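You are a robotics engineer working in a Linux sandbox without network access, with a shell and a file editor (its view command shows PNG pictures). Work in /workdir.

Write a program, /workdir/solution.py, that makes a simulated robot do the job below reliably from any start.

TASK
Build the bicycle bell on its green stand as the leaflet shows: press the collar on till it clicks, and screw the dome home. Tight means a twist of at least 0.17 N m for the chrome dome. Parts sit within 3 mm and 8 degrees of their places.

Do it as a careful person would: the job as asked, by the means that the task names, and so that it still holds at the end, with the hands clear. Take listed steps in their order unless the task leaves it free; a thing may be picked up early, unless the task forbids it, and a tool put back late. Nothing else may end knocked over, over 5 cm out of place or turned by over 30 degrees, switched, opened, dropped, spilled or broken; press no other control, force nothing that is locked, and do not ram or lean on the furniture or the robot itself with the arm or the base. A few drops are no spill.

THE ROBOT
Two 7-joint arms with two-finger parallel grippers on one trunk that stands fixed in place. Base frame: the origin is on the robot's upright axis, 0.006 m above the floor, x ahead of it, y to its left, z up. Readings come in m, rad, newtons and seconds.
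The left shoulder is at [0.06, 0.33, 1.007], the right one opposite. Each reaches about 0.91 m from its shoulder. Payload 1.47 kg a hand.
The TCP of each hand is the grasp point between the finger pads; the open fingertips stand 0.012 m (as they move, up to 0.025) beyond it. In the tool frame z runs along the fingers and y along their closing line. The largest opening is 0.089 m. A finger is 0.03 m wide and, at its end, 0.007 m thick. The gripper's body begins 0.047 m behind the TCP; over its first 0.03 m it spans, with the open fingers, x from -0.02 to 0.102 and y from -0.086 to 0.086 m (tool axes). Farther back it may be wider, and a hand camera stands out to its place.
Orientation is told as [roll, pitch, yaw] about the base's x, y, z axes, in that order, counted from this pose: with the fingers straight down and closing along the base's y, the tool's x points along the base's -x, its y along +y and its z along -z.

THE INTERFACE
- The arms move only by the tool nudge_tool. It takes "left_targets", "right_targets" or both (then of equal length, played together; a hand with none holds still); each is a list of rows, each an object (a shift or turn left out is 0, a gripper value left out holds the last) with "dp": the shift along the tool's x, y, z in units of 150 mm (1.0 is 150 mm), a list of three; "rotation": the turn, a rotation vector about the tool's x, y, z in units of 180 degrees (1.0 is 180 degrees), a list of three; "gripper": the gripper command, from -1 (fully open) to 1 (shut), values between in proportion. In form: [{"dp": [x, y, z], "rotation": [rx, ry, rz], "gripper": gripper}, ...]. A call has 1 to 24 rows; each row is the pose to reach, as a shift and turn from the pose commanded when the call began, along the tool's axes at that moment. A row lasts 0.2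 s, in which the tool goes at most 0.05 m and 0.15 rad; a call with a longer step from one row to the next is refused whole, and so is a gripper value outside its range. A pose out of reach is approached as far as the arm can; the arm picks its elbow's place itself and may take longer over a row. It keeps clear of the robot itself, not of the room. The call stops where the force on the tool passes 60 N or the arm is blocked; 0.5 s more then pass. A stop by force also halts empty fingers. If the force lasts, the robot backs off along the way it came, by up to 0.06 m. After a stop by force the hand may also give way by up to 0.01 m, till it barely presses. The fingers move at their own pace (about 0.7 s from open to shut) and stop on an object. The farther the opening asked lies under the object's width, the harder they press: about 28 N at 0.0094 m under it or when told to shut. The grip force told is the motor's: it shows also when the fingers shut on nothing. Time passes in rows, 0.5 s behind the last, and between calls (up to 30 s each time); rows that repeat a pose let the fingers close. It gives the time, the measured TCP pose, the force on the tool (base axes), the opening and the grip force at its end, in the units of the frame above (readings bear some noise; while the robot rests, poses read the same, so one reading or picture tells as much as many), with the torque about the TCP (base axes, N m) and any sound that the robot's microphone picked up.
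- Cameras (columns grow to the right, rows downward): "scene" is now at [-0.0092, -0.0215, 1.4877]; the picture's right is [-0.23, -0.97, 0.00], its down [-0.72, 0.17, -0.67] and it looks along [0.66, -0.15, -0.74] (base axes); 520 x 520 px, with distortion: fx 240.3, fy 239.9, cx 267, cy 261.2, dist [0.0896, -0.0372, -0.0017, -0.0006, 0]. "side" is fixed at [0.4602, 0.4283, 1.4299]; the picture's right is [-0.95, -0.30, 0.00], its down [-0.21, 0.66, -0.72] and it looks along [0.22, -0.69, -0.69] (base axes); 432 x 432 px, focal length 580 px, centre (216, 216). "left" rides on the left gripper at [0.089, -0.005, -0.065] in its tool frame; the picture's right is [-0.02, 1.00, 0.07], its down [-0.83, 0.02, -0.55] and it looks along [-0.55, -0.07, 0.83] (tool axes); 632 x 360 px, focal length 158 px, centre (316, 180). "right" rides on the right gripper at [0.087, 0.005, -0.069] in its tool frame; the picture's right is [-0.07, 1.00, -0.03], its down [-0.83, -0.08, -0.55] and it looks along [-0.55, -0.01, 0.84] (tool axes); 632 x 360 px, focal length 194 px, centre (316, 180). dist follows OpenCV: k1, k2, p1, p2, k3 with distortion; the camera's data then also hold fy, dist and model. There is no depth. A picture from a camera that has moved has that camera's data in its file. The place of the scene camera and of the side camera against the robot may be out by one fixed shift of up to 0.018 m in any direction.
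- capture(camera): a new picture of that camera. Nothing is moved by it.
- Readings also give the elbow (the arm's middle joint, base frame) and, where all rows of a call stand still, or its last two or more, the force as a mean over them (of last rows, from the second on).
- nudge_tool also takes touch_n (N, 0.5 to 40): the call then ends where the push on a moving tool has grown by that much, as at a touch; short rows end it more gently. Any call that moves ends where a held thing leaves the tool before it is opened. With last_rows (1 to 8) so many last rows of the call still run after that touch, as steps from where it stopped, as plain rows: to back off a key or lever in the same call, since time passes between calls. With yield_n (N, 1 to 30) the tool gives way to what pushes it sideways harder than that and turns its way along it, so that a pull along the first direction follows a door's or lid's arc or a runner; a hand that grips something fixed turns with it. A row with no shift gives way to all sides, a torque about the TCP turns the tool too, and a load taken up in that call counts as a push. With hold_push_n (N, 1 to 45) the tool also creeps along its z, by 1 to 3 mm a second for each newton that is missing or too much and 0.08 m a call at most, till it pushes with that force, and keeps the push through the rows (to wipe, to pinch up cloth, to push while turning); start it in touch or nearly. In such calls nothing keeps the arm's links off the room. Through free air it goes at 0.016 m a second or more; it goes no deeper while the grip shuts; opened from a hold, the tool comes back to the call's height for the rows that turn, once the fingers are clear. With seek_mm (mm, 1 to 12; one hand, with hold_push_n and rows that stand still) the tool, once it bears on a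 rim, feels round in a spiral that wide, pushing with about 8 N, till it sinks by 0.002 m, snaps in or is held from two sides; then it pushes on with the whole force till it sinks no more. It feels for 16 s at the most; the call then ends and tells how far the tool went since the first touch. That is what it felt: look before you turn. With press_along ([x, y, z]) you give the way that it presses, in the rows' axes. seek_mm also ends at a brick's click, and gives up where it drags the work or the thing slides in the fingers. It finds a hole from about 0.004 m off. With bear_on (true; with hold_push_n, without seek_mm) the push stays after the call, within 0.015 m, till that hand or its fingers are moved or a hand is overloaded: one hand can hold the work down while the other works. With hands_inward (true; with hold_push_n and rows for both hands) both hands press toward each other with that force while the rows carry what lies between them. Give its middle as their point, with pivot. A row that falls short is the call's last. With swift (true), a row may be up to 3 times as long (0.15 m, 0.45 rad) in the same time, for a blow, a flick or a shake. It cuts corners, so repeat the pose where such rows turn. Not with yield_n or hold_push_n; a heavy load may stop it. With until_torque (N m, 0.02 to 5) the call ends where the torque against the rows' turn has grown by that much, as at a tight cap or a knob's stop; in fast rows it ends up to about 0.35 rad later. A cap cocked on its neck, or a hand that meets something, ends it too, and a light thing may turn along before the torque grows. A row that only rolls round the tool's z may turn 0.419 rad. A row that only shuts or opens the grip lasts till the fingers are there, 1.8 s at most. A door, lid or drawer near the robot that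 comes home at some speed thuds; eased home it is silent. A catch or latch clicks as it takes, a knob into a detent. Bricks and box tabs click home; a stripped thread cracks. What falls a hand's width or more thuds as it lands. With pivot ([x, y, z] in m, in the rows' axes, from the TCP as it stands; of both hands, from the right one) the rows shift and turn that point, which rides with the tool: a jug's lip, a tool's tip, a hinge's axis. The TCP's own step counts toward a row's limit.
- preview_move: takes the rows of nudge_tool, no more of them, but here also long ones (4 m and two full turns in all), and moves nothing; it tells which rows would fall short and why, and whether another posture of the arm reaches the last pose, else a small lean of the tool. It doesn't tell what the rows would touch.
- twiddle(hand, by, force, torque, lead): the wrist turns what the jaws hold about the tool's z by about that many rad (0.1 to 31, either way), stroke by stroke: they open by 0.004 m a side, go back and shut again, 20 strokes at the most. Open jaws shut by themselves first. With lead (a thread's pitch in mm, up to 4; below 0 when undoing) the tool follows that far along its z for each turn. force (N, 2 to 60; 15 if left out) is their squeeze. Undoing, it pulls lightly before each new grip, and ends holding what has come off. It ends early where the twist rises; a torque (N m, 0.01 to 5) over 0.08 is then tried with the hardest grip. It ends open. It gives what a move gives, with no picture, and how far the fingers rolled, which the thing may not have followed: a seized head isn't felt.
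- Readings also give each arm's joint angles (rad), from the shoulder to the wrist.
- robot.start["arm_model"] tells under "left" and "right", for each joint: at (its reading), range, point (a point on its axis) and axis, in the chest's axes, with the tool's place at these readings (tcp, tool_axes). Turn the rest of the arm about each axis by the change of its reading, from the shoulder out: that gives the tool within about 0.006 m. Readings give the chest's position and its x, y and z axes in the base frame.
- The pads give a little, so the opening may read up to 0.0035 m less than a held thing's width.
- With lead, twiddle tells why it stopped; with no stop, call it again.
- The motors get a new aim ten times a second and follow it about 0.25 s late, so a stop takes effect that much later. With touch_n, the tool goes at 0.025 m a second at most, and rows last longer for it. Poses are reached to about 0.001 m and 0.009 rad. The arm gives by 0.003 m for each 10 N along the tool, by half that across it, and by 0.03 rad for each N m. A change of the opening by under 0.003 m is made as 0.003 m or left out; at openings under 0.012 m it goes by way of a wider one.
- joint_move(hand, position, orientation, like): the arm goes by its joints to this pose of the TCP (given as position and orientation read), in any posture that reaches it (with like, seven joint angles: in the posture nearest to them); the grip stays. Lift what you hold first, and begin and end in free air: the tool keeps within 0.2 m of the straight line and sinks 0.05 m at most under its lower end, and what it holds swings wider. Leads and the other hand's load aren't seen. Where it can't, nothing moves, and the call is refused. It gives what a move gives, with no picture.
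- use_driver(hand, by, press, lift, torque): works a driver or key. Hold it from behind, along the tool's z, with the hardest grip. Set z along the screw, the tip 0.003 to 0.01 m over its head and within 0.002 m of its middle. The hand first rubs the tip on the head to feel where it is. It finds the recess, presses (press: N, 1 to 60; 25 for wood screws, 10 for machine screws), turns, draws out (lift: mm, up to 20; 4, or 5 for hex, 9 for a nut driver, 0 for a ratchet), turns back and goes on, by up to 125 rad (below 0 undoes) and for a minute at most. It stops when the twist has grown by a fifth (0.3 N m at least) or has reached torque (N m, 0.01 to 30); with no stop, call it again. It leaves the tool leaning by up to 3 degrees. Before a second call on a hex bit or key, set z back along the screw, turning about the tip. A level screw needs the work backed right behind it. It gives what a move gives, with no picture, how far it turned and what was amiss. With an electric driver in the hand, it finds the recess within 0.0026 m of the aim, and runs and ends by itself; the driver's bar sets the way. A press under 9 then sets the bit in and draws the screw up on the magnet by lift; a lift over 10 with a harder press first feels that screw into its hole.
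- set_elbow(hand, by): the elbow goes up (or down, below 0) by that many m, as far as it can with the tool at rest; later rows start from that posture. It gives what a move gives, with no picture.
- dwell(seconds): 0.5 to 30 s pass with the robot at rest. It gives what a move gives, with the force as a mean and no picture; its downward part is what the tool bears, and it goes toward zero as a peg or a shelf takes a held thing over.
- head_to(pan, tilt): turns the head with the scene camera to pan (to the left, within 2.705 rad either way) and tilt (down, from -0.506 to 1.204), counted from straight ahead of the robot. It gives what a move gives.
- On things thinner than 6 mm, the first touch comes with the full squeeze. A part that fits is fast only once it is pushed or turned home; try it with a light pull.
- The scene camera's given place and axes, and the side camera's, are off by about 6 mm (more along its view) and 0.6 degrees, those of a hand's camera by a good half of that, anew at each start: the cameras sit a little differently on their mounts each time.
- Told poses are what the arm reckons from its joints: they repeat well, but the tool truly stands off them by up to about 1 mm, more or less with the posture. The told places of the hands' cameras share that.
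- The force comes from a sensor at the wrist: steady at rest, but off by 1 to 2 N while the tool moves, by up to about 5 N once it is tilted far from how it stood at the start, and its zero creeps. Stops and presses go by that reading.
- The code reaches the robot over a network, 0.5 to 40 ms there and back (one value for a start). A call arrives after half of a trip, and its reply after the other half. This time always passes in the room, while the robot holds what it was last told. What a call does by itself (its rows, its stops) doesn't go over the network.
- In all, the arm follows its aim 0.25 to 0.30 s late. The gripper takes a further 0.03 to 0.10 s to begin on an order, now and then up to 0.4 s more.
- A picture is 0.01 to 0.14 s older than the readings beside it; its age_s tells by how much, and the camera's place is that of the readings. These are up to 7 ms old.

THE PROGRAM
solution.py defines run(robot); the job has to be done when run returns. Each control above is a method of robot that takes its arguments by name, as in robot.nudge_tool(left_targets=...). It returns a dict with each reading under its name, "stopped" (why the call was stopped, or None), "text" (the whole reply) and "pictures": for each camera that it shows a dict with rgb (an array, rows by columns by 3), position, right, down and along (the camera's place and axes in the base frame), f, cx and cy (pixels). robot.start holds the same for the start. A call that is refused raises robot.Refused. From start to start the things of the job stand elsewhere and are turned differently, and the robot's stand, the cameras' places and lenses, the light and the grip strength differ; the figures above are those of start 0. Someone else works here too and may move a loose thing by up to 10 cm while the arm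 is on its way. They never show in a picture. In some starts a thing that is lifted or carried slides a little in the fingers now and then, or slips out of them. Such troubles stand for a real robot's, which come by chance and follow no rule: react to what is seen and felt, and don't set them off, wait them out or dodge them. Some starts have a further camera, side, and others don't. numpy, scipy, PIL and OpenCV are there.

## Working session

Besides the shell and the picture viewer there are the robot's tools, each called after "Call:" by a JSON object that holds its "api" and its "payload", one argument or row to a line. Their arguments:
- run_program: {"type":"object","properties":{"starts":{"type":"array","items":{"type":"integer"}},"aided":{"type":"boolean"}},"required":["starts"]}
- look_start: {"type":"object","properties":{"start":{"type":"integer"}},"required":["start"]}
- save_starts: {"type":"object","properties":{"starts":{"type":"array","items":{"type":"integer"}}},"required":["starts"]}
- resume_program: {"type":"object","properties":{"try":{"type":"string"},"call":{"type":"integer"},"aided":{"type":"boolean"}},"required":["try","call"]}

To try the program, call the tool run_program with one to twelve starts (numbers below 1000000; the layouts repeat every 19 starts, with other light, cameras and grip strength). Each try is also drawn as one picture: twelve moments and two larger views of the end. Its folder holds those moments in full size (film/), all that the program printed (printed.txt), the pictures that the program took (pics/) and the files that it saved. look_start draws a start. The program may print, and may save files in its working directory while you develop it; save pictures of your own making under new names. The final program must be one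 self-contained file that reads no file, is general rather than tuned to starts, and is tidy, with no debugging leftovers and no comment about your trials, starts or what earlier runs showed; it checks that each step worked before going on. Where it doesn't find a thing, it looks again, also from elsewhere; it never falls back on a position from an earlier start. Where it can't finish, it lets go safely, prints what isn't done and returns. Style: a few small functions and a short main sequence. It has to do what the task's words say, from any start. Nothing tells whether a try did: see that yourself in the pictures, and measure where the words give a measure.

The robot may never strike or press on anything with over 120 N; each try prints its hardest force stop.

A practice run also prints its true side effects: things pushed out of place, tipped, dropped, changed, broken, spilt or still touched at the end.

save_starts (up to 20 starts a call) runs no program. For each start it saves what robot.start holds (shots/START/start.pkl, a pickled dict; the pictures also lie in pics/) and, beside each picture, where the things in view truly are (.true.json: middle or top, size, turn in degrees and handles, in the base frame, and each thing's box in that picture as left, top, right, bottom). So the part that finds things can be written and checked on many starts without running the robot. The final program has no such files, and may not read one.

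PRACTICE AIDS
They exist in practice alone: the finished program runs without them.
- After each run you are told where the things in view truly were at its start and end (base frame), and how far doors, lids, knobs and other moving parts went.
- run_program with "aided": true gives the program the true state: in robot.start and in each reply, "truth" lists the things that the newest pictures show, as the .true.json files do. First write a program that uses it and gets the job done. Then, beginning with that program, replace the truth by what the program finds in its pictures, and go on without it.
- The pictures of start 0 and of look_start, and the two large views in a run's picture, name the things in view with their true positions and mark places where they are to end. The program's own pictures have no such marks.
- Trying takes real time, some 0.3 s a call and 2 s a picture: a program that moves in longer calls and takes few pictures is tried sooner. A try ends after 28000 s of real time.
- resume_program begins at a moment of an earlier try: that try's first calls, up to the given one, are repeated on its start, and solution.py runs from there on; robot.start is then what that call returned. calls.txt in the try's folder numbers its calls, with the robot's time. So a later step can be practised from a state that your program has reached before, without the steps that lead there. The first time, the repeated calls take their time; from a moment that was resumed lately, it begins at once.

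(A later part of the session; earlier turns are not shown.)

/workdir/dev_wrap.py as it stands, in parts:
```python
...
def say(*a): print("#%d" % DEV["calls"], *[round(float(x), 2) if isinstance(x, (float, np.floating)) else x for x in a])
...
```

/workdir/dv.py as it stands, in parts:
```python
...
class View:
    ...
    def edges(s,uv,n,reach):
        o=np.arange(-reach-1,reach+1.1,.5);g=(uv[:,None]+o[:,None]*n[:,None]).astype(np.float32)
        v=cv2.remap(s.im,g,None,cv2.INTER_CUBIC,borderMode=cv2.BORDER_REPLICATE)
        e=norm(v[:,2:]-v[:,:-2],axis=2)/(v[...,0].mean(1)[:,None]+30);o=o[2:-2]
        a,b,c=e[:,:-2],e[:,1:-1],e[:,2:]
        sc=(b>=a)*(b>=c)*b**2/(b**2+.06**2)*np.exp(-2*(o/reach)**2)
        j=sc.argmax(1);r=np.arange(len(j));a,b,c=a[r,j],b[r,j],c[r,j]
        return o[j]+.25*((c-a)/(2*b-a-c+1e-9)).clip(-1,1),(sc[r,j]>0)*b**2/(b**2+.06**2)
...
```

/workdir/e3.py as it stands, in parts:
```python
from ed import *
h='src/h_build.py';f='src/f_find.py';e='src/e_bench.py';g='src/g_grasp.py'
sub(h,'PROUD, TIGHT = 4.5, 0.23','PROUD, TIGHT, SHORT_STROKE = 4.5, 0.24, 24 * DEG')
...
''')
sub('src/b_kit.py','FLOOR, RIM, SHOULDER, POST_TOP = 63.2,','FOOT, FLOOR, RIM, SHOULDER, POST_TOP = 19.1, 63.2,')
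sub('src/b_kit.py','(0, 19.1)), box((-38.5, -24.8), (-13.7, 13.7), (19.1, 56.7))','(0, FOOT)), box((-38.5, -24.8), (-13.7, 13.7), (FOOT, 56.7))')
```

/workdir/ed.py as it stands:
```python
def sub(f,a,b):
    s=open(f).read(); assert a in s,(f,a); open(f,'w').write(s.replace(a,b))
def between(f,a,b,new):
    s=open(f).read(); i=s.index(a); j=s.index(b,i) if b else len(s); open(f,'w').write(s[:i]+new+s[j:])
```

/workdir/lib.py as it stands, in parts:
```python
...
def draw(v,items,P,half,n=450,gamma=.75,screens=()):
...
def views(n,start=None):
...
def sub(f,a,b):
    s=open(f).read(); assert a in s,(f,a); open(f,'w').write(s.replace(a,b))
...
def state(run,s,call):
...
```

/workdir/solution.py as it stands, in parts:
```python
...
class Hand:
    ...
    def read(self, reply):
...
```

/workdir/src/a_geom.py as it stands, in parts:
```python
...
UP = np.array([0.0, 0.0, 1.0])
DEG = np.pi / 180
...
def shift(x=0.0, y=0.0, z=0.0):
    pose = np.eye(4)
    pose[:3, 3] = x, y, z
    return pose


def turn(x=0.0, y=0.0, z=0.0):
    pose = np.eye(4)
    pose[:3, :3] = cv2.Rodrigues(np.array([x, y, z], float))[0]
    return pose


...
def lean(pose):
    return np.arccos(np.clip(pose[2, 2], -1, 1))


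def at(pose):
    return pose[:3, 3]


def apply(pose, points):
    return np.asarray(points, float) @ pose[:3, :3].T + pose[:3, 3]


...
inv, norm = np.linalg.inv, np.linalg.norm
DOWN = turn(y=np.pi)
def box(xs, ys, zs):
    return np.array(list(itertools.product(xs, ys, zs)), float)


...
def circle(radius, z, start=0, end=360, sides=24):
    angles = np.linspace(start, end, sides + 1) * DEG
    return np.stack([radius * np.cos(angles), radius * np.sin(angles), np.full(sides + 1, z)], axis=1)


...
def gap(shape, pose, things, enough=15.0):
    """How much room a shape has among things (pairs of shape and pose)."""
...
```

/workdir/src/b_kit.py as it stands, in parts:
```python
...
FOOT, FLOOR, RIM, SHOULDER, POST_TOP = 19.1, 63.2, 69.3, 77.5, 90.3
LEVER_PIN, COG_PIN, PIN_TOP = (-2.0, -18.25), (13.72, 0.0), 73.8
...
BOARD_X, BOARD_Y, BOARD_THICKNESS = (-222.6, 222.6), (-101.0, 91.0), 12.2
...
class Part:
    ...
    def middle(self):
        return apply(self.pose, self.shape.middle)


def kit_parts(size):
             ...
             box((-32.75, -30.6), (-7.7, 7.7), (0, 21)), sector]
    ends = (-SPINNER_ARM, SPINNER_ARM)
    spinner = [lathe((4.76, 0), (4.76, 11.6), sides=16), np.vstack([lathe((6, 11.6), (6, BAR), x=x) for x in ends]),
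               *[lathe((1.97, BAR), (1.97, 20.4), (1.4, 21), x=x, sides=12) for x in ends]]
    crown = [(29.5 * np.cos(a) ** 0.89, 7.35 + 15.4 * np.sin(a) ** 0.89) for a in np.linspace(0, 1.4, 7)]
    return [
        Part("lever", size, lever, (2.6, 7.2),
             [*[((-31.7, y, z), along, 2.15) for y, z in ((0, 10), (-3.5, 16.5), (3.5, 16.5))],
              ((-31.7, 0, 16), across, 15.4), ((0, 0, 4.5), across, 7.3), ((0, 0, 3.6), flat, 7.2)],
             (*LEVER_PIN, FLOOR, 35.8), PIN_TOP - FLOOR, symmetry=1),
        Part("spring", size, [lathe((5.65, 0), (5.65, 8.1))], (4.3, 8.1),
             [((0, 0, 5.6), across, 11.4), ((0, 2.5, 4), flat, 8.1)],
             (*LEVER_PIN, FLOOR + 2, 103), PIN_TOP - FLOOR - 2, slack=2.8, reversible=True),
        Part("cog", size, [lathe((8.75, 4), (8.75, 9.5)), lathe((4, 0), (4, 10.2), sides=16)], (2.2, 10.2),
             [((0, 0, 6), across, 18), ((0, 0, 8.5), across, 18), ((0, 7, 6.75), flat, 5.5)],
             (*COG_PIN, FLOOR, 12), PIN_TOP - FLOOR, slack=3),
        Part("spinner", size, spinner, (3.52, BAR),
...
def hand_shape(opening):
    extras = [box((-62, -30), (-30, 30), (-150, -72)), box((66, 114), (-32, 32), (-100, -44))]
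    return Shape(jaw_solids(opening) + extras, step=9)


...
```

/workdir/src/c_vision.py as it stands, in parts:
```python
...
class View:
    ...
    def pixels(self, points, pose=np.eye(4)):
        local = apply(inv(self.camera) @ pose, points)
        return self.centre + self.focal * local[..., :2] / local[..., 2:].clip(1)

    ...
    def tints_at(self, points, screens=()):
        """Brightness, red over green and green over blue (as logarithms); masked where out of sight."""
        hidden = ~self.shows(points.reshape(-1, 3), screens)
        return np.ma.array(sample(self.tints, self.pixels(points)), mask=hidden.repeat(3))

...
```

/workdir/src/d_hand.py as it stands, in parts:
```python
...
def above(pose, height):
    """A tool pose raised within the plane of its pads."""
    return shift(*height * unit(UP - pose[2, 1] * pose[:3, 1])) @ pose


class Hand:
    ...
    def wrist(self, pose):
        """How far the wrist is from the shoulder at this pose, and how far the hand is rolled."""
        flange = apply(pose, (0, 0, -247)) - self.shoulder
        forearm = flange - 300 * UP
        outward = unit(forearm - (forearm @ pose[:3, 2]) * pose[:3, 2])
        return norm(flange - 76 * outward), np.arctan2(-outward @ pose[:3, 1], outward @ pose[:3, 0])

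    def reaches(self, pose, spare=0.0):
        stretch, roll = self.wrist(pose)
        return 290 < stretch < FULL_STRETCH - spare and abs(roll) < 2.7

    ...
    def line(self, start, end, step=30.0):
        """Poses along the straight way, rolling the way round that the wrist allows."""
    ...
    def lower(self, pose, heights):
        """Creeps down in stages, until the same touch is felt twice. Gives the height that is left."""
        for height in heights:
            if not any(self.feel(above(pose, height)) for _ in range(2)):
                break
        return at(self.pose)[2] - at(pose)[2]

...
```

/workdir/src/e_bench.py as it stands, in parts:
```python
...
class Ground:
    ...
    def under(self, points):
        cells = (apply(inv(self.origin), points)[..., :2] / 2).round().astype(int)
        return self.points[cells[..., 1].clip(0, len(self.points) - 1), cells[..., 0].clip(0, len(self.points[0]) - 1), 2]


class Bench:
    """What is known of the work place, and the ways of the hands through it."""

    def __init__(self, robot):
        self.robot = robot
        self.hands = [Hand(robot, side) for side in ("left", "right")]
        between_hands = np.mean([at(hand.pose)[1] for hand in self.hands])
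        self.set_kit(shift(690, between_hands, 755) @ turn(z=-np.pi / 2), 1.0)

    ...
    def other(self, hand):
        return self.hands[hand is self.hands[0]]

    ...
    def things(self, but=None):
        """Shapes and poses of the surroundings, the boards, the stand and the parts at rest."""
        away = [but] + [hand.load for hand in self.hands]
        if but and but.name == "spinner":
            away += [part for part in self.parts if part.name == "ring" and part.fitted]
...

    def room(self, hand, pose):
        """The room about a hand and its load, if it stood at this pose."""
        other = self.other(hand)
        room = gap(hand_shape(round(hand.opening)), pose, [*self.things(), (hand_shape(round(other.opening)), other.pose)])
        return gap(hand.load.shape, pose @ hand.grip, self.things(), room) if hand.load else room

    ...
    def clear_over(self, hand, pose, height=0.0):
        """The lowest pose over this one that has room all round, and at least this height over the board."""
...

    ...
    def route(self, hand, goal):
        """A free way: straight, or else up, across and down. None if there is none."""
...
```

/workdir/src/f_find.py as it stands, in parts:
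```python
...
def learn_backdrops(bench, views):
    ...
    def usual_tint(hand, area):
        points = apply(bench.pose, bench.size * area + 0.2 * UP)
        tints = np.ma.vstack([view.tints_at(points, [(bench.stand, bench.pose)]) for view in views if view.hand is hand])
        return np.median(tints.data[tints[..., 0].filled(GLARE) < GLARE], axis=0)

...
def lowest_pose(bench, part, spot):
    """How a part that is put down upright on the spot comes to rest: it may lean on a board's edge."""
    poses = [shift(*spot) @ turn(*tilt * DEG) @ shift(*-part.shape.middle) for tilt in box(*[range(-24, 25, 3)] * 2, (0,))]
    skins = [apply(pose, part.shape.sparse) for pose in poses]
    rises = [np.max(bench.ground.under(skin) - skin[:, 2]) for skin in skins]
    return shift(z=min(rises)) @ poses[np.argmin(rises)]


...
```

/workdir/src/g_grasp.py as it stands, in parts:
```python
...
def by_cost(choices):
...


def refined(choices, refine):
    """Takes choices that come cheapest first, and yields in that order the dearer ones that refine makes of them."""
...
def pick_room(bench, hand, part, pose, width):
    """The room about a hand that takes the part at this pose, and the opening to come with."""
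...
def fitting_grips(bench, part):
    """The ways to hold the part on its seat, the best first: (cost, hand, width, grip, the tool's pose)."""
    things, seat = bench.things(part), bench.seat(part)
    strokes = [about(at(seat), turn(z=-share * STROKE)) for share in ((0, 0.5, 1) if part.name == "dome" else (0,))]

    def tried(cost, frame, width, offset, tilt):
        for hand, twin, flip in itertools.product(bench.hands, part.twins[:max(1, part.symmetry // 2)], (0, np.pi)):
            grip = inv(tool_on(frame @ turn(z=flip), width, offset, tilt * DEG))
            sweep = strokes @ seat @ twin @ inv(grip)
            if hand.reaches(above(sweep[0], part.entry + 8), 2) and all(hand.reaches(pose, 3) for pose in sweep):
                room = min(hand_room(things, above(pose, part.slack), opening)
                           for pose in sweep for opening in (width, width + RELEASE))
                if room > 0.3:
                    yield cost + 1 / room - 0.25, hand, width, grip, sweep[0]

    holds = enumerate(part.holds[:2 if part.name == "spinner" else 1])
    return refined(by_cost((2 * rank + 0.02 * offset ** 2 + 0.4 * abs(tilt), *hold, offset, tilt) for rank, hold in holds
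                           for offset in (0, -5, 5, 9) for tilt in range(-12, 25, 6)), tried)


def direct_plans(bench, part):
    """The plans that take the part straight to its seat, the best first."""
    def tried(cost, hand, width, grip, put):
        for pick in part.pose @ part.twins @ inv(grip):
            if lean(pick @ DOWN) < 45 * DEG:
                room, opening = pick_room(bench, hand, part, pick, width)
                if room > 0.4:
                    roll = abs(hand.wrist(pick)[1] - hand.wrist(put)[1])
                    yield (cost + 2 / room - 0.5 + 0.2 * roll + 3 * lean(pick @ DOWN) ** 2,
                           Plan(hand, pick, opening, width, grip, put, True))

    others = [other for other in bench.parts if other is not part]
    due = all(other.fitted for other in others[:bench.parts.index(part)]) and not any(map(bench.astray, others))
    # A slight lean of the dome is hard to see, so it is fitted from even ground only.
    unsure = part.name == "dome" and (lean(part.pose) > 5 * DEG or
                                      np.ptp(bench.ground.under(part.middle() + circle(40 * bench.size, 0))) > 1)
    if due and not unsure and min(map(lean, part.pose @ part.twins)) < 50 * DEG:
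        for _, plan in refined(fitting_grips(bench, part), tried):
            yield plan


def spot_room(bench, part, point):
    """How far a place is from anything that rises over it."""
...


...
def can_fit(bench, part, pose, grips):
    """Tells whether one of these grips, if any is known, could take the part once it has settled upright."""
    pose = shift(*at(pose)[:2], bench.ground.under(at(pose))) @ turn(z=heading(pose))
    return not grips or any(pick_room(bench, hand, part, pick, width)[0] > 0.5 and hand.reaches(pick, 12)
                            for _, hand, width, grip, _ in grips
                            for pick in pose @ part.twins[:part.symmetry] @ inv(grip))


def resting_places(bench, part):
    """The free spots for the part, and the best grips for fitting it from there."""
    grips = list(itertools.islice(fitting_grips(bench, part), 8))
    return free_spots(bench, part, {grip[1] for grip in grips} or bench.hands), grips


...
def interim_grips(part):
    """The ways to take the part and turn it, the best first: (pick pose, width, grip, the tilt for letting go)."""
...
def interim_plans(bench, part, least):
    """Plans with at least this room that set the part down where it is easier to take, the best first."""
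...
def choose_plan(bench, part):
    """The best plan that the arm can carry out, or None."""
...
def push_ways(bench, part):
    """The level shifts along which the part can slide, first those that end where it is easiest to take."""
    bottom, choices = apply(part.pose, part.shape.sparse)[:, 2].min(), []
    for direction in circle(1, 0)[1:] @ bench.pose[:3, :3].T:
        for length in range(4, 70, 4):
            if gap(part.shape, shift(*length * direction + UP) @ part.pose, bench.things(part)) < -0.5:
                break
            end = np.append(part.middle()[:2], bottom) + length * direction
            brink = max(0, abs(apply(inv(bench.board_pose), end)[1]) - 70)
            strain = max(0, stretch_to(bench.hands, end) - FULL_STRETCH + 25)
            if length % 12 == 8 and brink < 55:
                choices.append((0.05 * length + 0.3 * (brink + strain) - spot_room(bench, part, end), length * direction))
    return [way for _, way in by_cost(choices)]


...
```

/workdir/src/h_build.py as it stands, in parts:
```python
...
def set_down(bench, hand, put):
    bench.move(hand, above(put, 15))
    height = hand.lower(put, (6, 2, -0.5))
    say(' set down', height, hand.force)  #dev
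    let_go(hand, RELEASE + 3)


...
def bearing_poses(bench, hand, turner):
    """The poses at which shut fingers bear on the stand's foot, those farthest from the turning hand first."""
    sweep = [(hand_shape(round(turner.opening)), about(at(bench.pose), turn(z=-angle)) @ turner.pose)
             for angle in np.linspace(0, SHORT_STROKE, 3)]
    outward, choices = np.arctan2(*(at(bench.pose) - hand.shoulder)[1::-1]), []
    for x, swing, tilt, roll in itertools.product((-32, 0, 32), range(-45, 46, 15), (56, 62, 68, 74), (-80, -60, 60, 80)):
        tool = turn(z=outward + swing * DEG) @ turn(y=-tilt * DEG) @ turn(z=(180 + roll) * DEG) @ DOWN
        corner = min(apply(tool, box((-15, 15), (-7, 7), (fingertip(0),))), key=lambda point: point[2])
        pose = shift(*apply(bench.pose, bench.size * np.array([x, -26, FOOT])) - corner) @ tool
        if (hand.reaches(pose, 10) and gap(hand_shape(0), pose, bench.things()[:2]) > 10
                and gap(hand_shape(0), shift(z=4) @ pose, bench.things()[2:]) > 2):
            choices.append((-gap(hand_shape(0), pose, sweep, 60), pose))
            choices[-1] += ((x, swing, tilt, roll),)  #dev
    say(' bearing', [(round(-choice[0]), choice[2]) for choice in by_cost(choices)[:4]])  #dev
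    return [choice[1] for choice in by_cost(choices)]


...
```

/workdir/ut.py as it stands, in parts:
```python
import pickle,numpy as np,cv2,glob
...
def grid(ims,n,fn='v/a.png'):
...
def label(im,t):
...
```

View /workdir/v/a.png

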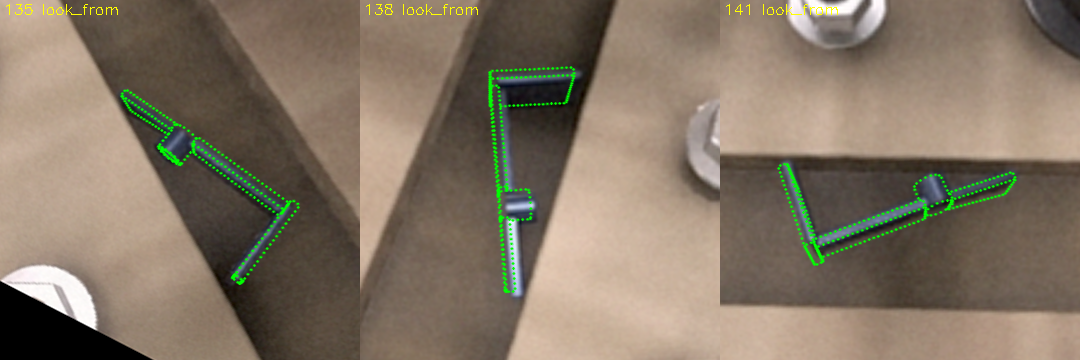

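```bash
cd /workdir && python3 - <<'E'
from ed import *
g='src/g_grasp.py'
between(g,'''    # A slight lean of the dome is hard to see''','''        for _, plan in refined(fitting_grips''','''    if due and fit_to_take(bench, part, part.pose, 8):
''')
sub(g,'''def direct_plans(bench, part):''','''def fit_to_take(bench, part, pose, margin):
    """Tells whether the part is upright enough. The dome's lean is hard to see, so it needs even ground all round."""
    if part.name != "dome":
        return min(map(lean, pose @ part.twins)) < 50 * DEG
    return lean(pose) < 5 * DEG and np.ptp(bench.ground.under(at(pose) + circle(30 * bench.size + margin, 0))) < 1


def direct_plans(bench, part):''')
between(g,'''    return not grips or any(pick_room(''','''def resting_places''','''    picks = ((hand, pick, width) for _, hand, width, grip, _ in grips
             for pick in pose @ part.twins[:part.symmetry] @ inv(grip))
    return fit_to_take(bench, part, pose, 13) and (not grips or any(
        pick_room(bench, hand, part, pick, width)[0] > 0.5 and hand.reaches(pick, 12) for hand, pick, width in picks))


''')
sub('src/b_kit.py','''((0, 0, 4.5), across, 7.3), ((0, 0, 3.6), flat, 7.2)],''','''((0, 0, 4.5), across, 7.3), ((0, 0, 3.6), flat, 7.2),
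              ((-17, 0, 1), flat, 2)],''')
E
cat > t31.py <<'E'
from lib import *
import sys
for run,s,call,i in ((37,65,442,7),(37,62,144,0),(37,62,180,0),(37,62,328,0)):
    b,V=state(run,s,call)
    if i==0 and call<300:
        b,V=state(run,s,call-4)
    del V
    t=time.time();pl=choose_plan(b,b.parts[i]);print(pl is not None,round(time.time()-t))
b,V=state(36,41,639);del V
p=b.parts[7];pl=choose_plan(b,p);h=b.hands[0]
pl=next(x for x in interim_plans(b,p,.8) if x.hand is h)
h.load,h.grip,h.opening,h.pose=p,pl.grip,58,above(pl.pick,30)
goal=above(pl.put,15);print(b.route(h,goal) is not None,b.room(h,h.pose),b.room(h,goal))
for height in (55,105,160):
    s,e=(b.clear_over(h,q,height) for q in (h.pose,goal))
    print([(round(h.wrist(q)[0]),round(h.wrist(q)[1],1),round(b.room(h,q))) for q in [h.pose,s]+h.line(s,e,40)+[goal]])
E
python3 t31.py
```

```text
plan dome right interim w 60.78 74.78 tilt [17. 17.] ends 0 at [-134.  -16.   -0.] yaw 120 grip [-8.  0. 24.] room 1.86
True 257
plan lever right interim w 2.17 7.17 tilt [48. 48.] ends 95 at [139.  -3.  10.] yaw -15 grip [-21.  32.  14.] room 0.59
True 4
plan lever right interim w 2.17 7.17 tilt [53. 48.] ends 100 at [139.  -3.  11.] yaw -15 grip [-20.  32.  13.] room 0.33
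True 4
plan lever right interim w 2.17 7.17 tilt [53. 48.] ends 96 at [139.  -3.  10.] yaw -15 grip [-21.  32.  14.] room 0.55
True 4
plan dome left interim w 58.5 72.5 tilt [-7. 11.] ends 0 at [-128.  -15.    0.] yaw 75 grip [-1. -0. 24.] room 2.35
False 4.915533758668587 10.465161253275031
[(637, np.float64(1.6), 5), (643, np.float64(1.7), -9), (628, np.float64(1.6), 4), (614, np.float64(1.5), 15), (600, np.float64(1.4), 15), (586, np.float64(1.3), 15), (573, np.float64(1.2), 15), (560, np.float64(1.1), 15), (548, np.float64(1.0), 15), (536, np.float64(0.9), 15), (525, np.float64(0.8), 15), (515, np.float64(0.7), 15), (505, np.float64(0.6), 15), (496, np.float64(0.5), 15), (487, np.float64(0.4), 8), (479, np.float64(0.3), -4), (472, np.float64(0.2), 2), (466, np.float64(0.1), 10), (461, np.float64(0.1), 15), (456, np.float64(-0.0), 15), (452, np.float64(-0.1), 15), (452, np.float64(-0.1), 10)]
[(637, np.float64(1.6), 5), (643, np.float64(1.7), 3), (629, np.float64(1.6), 6), (615, np.float64(1.5), 9), (601, np.float64(1.4), 15), (588, np.float64(1.3), 15), (575, np.float64(1.2), 15), (563, np.float64(1.1), 15), (551, np.float64(1.0), 15), (540, np.float64(0.9), 15), (529, np.float64(0.8), 15), (519, np.float64(0.7), 15), (509, np.float64(0.6), 15), (500, np.float64(0.5), 15), (492, np.float64(0.4), 15), (484, np.float64(0.3), 15), (478, np.float64(0.2), 15), (471, np.float64(0.1), 15), (466, np.float64(0.1), 15), (461, np.float64(-0.0), 15), (458, np.float64(-0.1), 15), (452, np.float64(-0.1), 10)]
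[(637, np.float64(1.6), 5), (643, np.float64(1.7), 12), (630, np.float64(1.6), 15), (617, np.float64(1.5), 11), (605, np.float64(1.4), 15), (593, np.float64(1.3), 15), (581, np.float64(1.2), 15), (570, np.float64(1.1), 15), (559, np.float64(1.0), 15), (548, np.float64(0.9), 15), (538, np.float64(0.8), 15), (529, np.float64(0.7), 15), (520, np.float64(0.6), 15), (511, np.float64(0.5), 15), (503, np.float64(0.4), 15), (496, np.float64(0.3), 15), (489, np.float64(0.2), 15), (483, np.float64(0.2), 15), (478, np.float64(0.1), 15), (473, np.float64(-0.0), 15), (469, np.float64(-0.1), 15), (452, np.float64(-0.1), 10)]
```

```bash
cd /workdir && python3 - <<'E'
from ed import *
g='src/g_grasp.py'
between(g,'''def fit_to_take(''','''def direct_plans''','''def fit_to_take(bench, part, pose, margin=0):
    """Tells whether the part is upright enough. The dome's lean is hard to see, so it has to be clear of edges."""
    if part.name != "dome":
        return min(map(lean, pose @ part.twins)) < 50 * DEG
    under, around = (bench.ground.under(at(pose) + circle(bench.size * radius + margin, 0)) for radius in (22, 38))
    return lean(pose) < 5 * DEG and around.max() < under.min() + 1


''')
sub(g,'fit_to_take(bench, part, part.pose, 8)','fit_to_take(bench, part, part.pose)')
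sub(g,'fit_to_take(bench, part, pose, 13)','fit_to_take(bench, part, pose, 5)')
E
cat > t31.py <<'E'
from lib import *
b,V=state(37,65,442);del V
t=time.time();pl=choose_plan(b,b.parts[7]);print(pl is not None,round(time.time()-t))
b,V=state(37,62,140);del V
p=b.parts[0];print(b.next_edge,b.size*BOARD_X[0])
from collections import Counter
C=Counter();n=0
for pick,width,grip,tilt in interim_grips(p):
    for h in b.hands:
        r,o=pick_room(b,h,p,pick,width)
        if r>.1:
            own=gap(hand_shape(round(width + 2)), np.eye(4), [(p.shape, grip)])
            C[(h.side,round(width,2),round(lean(pick@DOWN)/DEG),own>.3)]=max(C[(h.side,round(width,2),round(lean(pick@DOWN)/DEG),own>.3)],round(float(r),1))
print({(k[0],float(k[1]),k[2],bool(k[3])):v for k,v in C.items()})
b,V=state(36,41,639);del V
p=b.parts[7];h,o=b.hands
pl=next(x for x in interim_plans(b,p,.8) if x.hand is h)
for z in (30,50,80,120): q=above(pl.pick,z);print(z,gap(hand_shape(58),q,[(hand_shape(round(o.opening)),o.pose)],99),gap(hand_shape(58),q,b.things(p),99),gap(p.shape,q@pl.grip,b.things(p),99))
E
python3 t31.py
```

```text
plan dome right interim w 60.78 74.78 tilt [-0. -0.] ends 0 at [175. -74.  -0.] yaw 105 grip [ 0.  0. 22.] room 1.97
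True 3
-261.0 -224.4903032174219
{('right', 2.17, 48, True): 0.6, ('right', 2.17, 54, True): 0.8}
30 4.915533758668587 28.68705503469397 17.936930491737158
50 4.614958651849889 48.68385376502781 37.933729222071165
80 3.8223388834905094 70.85418461971898 63.610729076593366
120 -9.724924220424754 99 97.8025408292122
```

```bash
cd /workdir && cat > t32.py <<'E'
# lever on its side in the gap / anywhere: which holds give plans
import os;os.environ['OMP_NUM_THREADS']=os.environ['OPENBLAS_NUM_THREADS']='1'
from lib import *
import sys,lib
lib.say=lambda *a:None
b,V=state(37,62,140);del V
p=b.parts[0];k=b.size;rng=np.random.default_rng(int(sys.argv[1]))
along,flat=turn(z=np.pi/2),turn(x=np.pi/2)
H=lambda *L:[(shift(*k*np.array(q))@f,k*w) for q,f,w in L]
sets={'old':p.holds[:6],'arm':p.holds[6:],'pad10':H(*[((-31.7,y,10),along,2.15) for y in(-5,5)]),'arm2':H(*[((-17,y,1),flat,2) for y in(-2,2)]),'sect':H(*[((15,2.9+y,1),flat,2) for y in(-2,2)])}
first=p.pose
for n in range(8):
    while n or sys.argv[1]!='0':
        T=b.pose@shift(rng.uniform(b.next_edge,-222*k),rng.uniform(-80,60))@turn(z=rng.uniform(0,6.28))@turn(x=rng.choice([-1,1])*np.pi/2)@shift(*-p.shape.middle)
        T=shift(z=at(b.pose)[2]-BOARD_THICKNESS*k-apply(T,p.shape.sparse)[:,2].min())@T
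        p.pose=T
        if gap(p.shape,shift(z=1)@T,b.things(p))>.3: break
    out=[]
    for name,holds in sets.items():
        p.holds=holds;best=(0,0,'')
        for pick,width,grip,tilt in interim_grips(p):
            if lean(pick@DOWN)>44*DEG: continue
            h=b.hands[0]
            r,o=pick_room(b,h,p,pick,width)
            if r>best[0] and gap(hand_shape(round(width + 2)), np.eye(4), [(p.shape, grip)])>.3: best=(r,lean(pick@DOWN)/DEG,h.side)
            if best[0]>.8:break
        out.append(f'{name} {best[0]:.1f}@{best[1]:.0f}')
    print(apply(inv(b.pose),p.middle()).round(),*out,flush=True)
E
(timeout 500 python3 t32.py 0 > /tmp/a0 & timeout 500 python3 t32.py 1 > /tmp/a1; wait); cat /tmp/a0 /tmp/a1
```

```text
[-258.   -0.   -4.] old 0.0@0 arm 0.0@0 pad10 1.8@42 arm2 0.1@42 sect 0.0@0
[-246.   23.   -4.] old 0.8@42 arm 0.0@0 pad10 0.0@0 arm2 0.0@0 sect 1.2@6
[-240.  -44.   -4.] old 2.1@30 arm 0.0@0 pad10 1.7@30 arm2 0.0@0 sect 0.0@0
[-230.  -22.   -4.] old 1.5@30 arm 1.0@42 pad10 1.5@12 arm2 0.8@42 sect 0.0@0
[-249.  -54.   -4.] old 1.2@18 arm 0.0@0 pad10 2.0@30 arm2 0.5@18 sect 0.0@0
[-243.   48.   -4.] old 0.0@0 arm 0.0@0 pad10 0.0@0 arm2 0.0@0 sect 0.0@0
[-232.   -2.   -4.] old 2.4@30 arm 0.7@42 pad10 1.8@42 arm2 0.8@18 sect 1.1@24
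[-239.  -13.   -4.] old 2.4@30 arm 0.0@0 pad10 0.9@18 arm2 0.0@0 sect 0.0@0
[-230.  -71.   -4.] old 1.9@24 arm 1.1@24 pad10 1.5@12 arm2 1.0@42 sect 0.0@0
[-229.    8.   -4.] old 1.2@42 arm 0.9@42 pad10 1.4@18 arm2 1.1@36 sect 0.0@0
[-251.   27.   -4.] old 0.0@0 arm 0.9@42 pad10 0.0@0 arm2 1.0@36 sect 0.0@0
[-233.  -62.   -4.] old 2.7@24 arm 0.0@0 pad10 1.7@24 arm2 1.1@18 sect 0.0@0
[-241.  -50.   -4.] old 1.6@24 arm 0.0@0 pad10 1.9@12 arm2 0.0@0 sect 0.0@0
[-231.   57.   -4.] old 1.0@30 arm 0.7@42 pad10 1.4@30 arm2 0.8@18 sect 0.0@0
[-241.   44.   -4.] old 0.0@0 arm 0.0@0 pad10 0.0@0 arm2 0.0@0 sect 0.0@0
[-248.  -40.   -4.] old 1.6@42 arm 0.0@0 pad10 1.2@18 arm2 0.1@42 sect 1.3@6
```

```bash
cd /workdir && python3 - <<'E'
from ed import *
between('src/b_kit.py','''             [*[((-31.7, y, z), along, 2.15)''','''             (*LEVER_PIN, FLOOR, 35.8)''','''             [*[((-31.7, y, z), along, 2.15) for y, z in ((0, 10), (-3.5, 16.5), (3.5, 16.5), (-5, 10), (5, 10))],
              ((-31.7, 0, 16), across, 15.4), ((0, 0, 4.5), across, 7.3), ((0, 0, 3.6), flat, 7.2),
              *[((-17, y, 1), flat, 2) for y in (-2, 2)]],
''')
E
ls shots | tr '\n' ' '; python3 - <<'E'
from lib import *
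ims=[]
for s in (57,58,59,60,62,65,70,72):
    b,V=views(37,s)
    P=apply(b.pose,(0,195,125))
    def sc(v):
        px=v.pixels(P[None])[0]; return abs(px[1]-150)/150+abs(px[0]-316)/400+norm(P-at(v.camera))/400
    v=min(V[:30],key=sc);ims.append(label(draw(v,[],P,150,400,1),str(s)));del V
grid(ims,4)
E
```

```text
0 1 10 11 12 13 14 15 16 17 18 19 2 20 21 22 23 24 25 26 27 28 29 3 30 31 32 33 34 35 36 37 4 5 53 6 7 8 9 
```

View /workdir/v/a.png

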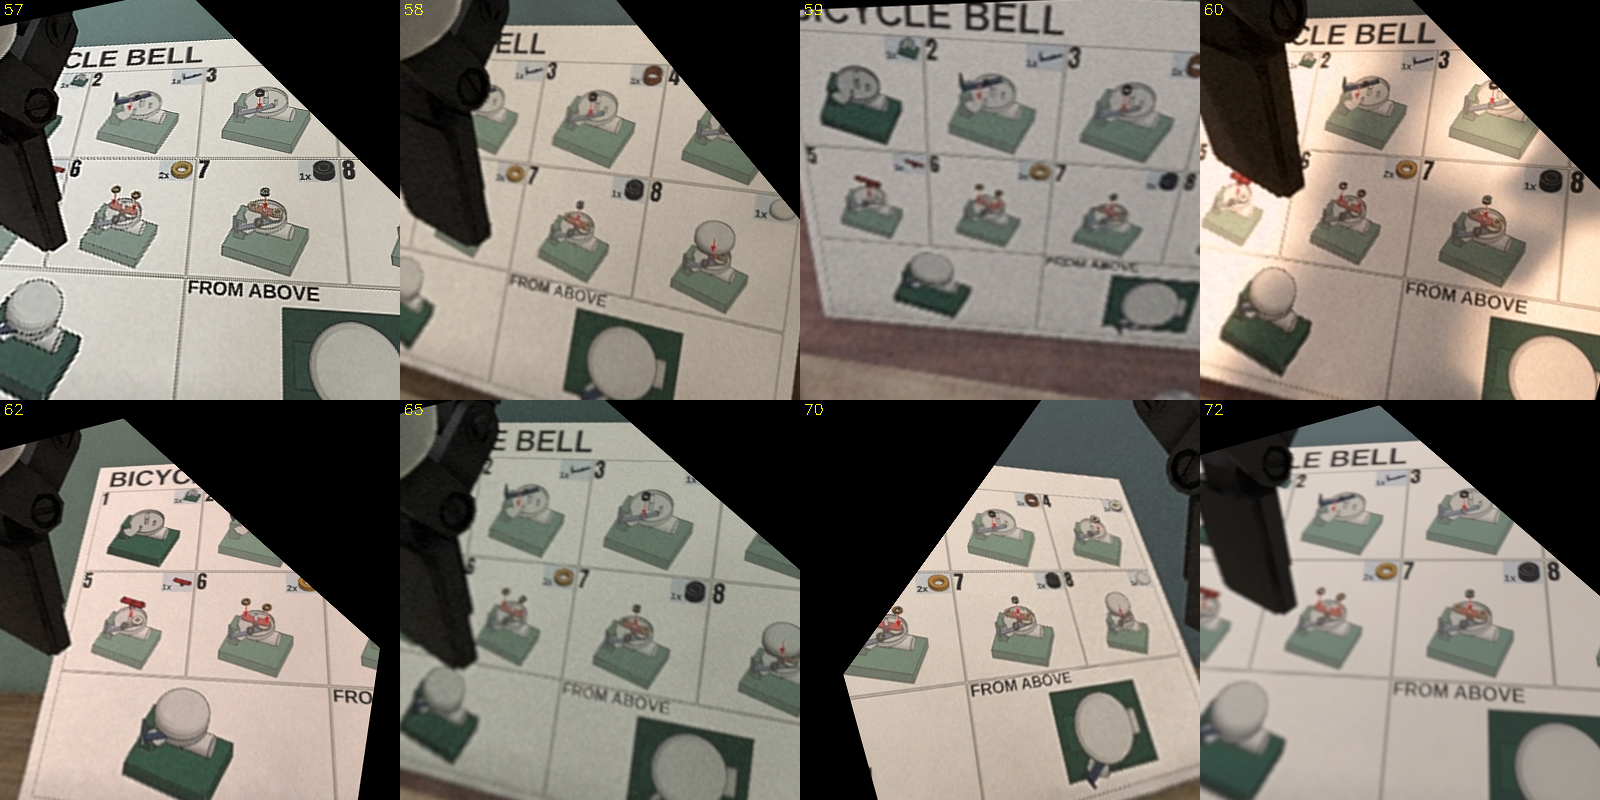

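```bash
cd /workdir && cat > fin.sh <<'E'
#!/bin/bash
cd /workdir; cat src/[a-y]_*.py | grep -v '#dev' > solution.py
python3 - <<'P'
import ast,re,builtins
s=open('solution.py').read();t=ast.parse(s)
for i,l in enumerate(s.split('\n'),1):
    if len(l)>120: print('long',i,len(l),l.strip()[:70])
loads={n.id for n in ast.walk(t) if isinstance(n,ast.Name) and isinstance(n.ctx,ast.Load)}|{n.attr for n in ast.walk(t) if isinstance(n,ast.Attribute) and isinstance(n.ctx,ast.Load)}
defs={n.name for n in ast.walk(t) if isinstance(n,(ast.FunctionDef,ast.ClassDef))}|{n.id for n in ast.walk(t) if isinstance(n,ast.Name) and isinstance(n.ctx,ast.Store)}|{n.attr for n in ast.walk(t) if isinstance(n,ast.Attribute) and isinstance(n.ctx,ast.Store)}|{n.arg for n in ast.walk(t) if isinstance(n,ast.arg)}|{(a.asname or a.name) for n in ast.walk(t) if isinstance(n,(ast.Import,ast.ImportFrom)) for a in n.names}
print('unused',defs-loads)
print('undefined',{n.id for n in ast.walk(t) if isinstance(n,ast.Name)}-defs-set(dir(builtins)))
for f in ast.walk(t):
    if isinstance(f,ast.FunctionDef):
        L={n.id for n in ast.walk(f) if isinstance(n,ast.Name) and isinstance(n.ctx,ast.Load)}
        S={n.id for n in ast.walk(f) if isinstance(n,ast.Name) and isinstance(n.ctx,ast.Store)}|{a.arg for a in f.args.args}
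        if S-L-{'_'}: print(f.name,S-L-{'_'})
print(len(s.split('\n')),'lines')
P
E
chmod +x fin.sh; ./fin.sh; grep -n "#" solution.py | grep -v -- "-----"
```

```text
long 626 122 return self.points[cells[..., 1].clip(0, len(self.points) - 1), cells[
long 689 123 room = gap(hand_shape(round(hand.opening)), pose, [*self.things(), (ha
long 889 121 tints = np.ma.vstack([view.tints_at(points, [(bench.stand, bench.pose)
long 973 123 poses = [shift(*spot) @ turn(*tilt * DEG) @ shift(*-part.shape.middle)
long 1248 121 return refined(by_cost((2 * rank + 0.02 * offset ** 2 + 0.4 * abs(tilt
long 1440 122 choices.append((0.05 * length + 0.3 * (brink + strain) - spot_room(ben
long 1659 122 for x, swing, tilt, roll in itertools.product((-32, 0, 32), range(-45,
unused {'_', 'run', '__init__'}
undefined {'trouble'}
set_down {'height'}
1822 lines
165:# The stand's frame has its origin on the board under the post, x to the right and y toward the leaflet.
166:# A part's frame has its origin at the lower end of its bore. The figures are those of a kit of size 1.
176:# Mean and spread of the parts' tints, counted from a grey as bright as the board.
1033:    # The collar looks alike both ways up, so it is taken to lie as it last did.
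```

```bash
cd /workdir && python3 - <<'E'
from ed import *
e,f,g,h=('src/e_bench.py','src/f_find.py','src/g_grasp.py','src/h_build.py')
between(e,'''        cells = (apply(inv(self.origin), points)''','''class Bench''','''        columns, rows, _ = np.moveaxis(apply(inv(self.origin), points) / 2, -1, 0).round().astype(int)
        return self.points[rows.clip(0, len(self.points) - 1), columns.clip(0, len(self.points[0]) - 1), 2]


''')
sub(e,'''        room = gap(hand_shape(round(hand.opening)), pose, [*self.things(), (hand_shape(round(other.opening)), other.pose)])
''','''        things = [*self.things(), (hand_shape(round(other.opening)), other.pose)]
        room = gap(hand_shape(round(hand.opening)), pose, things)
''')
sub(e,'''        between_hands = np.mean''','''        # Until the stand is found, the search is aimed at arm's length ahead of the hands, at table height.
        between_hands = np.mean''')
sub(f,'''        points = apply(bench.pose, bench.size * area + 0.2 * UP)
        tints = np.ma.vstack([view.tints_at(points, [(bench.stand, bench.pose)]) for view in views if view.hand is hand])
''','''        points, screens = apply(bench.pose, bench.size * area + 0.2 * UP), [(bench.stand, bench.pose)]
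        tints = np.ma.vstack([view.tints_at(points, screens) for view in views if view.hand is hand])
''')
sub(f,'''    poses = [shift(*spot) @ turn(*tilt * DEG) @ shift(*-part.shape.middle) for tilt in box(*[range(-24, 25, 3)] * 2, (0,))]
''','''    tilts = box(range(-24, 25, 3), range(-24, 25, 3), (0,)) * DEG
    poses = [shift(*spot) @ turn(*tilt) @ shift(*-part.shape.middle) for tilt in tilts]
''')
between(g,'''    return refined(by_cost((2 * rank''','''def fit_to_take''','''    return refined(by_cost((2 * rank + 0.02 * offset ** 2 + 0.4 * abs(tilt), *hold, offset, tilt)
                           for rank, hold in holds for offset in (0, -5, 5, 9) for tilt in range(-12, 25, 6)), tried)


''')
sub(g,'''                choices.append((0.05 * length + 0.3 * (brink + strain) - spot_room(bench, part, end), length * direction))
''','''                cost = 0.05 * length + 0.3 * (brink + strain) - spot_room(bench, part, end)
                choices.append((cost, length * direction))
''')
sub(h,'''    for x, swing, tilt, roll in itertools.product((-32, 0, 32), range(-45, 46, 15), (56, 62, 68, 74), (-80, -60, 60, 80)):
        tool = turn(z=outward + swing * DEG) @ turn(y=-tilt * DEG) @ turn(z=(180 + roll) * DEG) @ DOWN
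''','''    slants = box(range(-45, 46, 15), range(56, 75, 6), (100, 120, 240, 260)) * DEG
    for x, (swing, tilt, roll) in itertools.product((-32, 0, 32), slants):
        tool = turn(z=outward + swing) @ turn(y=-tilt) @ turn(z=roll) @ DOWN
''')
sub(h,'''    height = hand.lower(put, (6, 2, -0.5))
    say(' set down', height, hand.force)  #dev''','''    hand.lower(put, (6, 2, -0.5))
    say(' set down', at(hand.pose - put)[2], hand.force)  #dev''')
E
./fin.sh; cat reg.sh; timeout 100 python3 t31.py | head -2
```

```text
unused {'__init__', 'run', '_'}
undefined {'trouble'}
1827 lines
export OMP_NUM_THREADS=1 OPENBLAS_NUM_THREADS=1; (python3 t16.py 20:0 21:2 20:3 20:4 20:7 20:8 20:10 15:3 > /tmp/a.txt &  python3 t16.py 15:1 15:5 15:6 15:11 15:16 15:17 > /tmp/b.txt; wait); cat /tmp/a.txt /tmp/b.txt
plan dome right interim w 60.78 74.78 tilt [-0. -0.] ends 0 at [175. -74.  -0.] yaw 105 grip [ 0.  0. 22.] room 1.97
True 4
```

```bash
cd /workdir && cp -r src old/v28; cp solution.py old/final_v28.py
```

```text
(no output)
```

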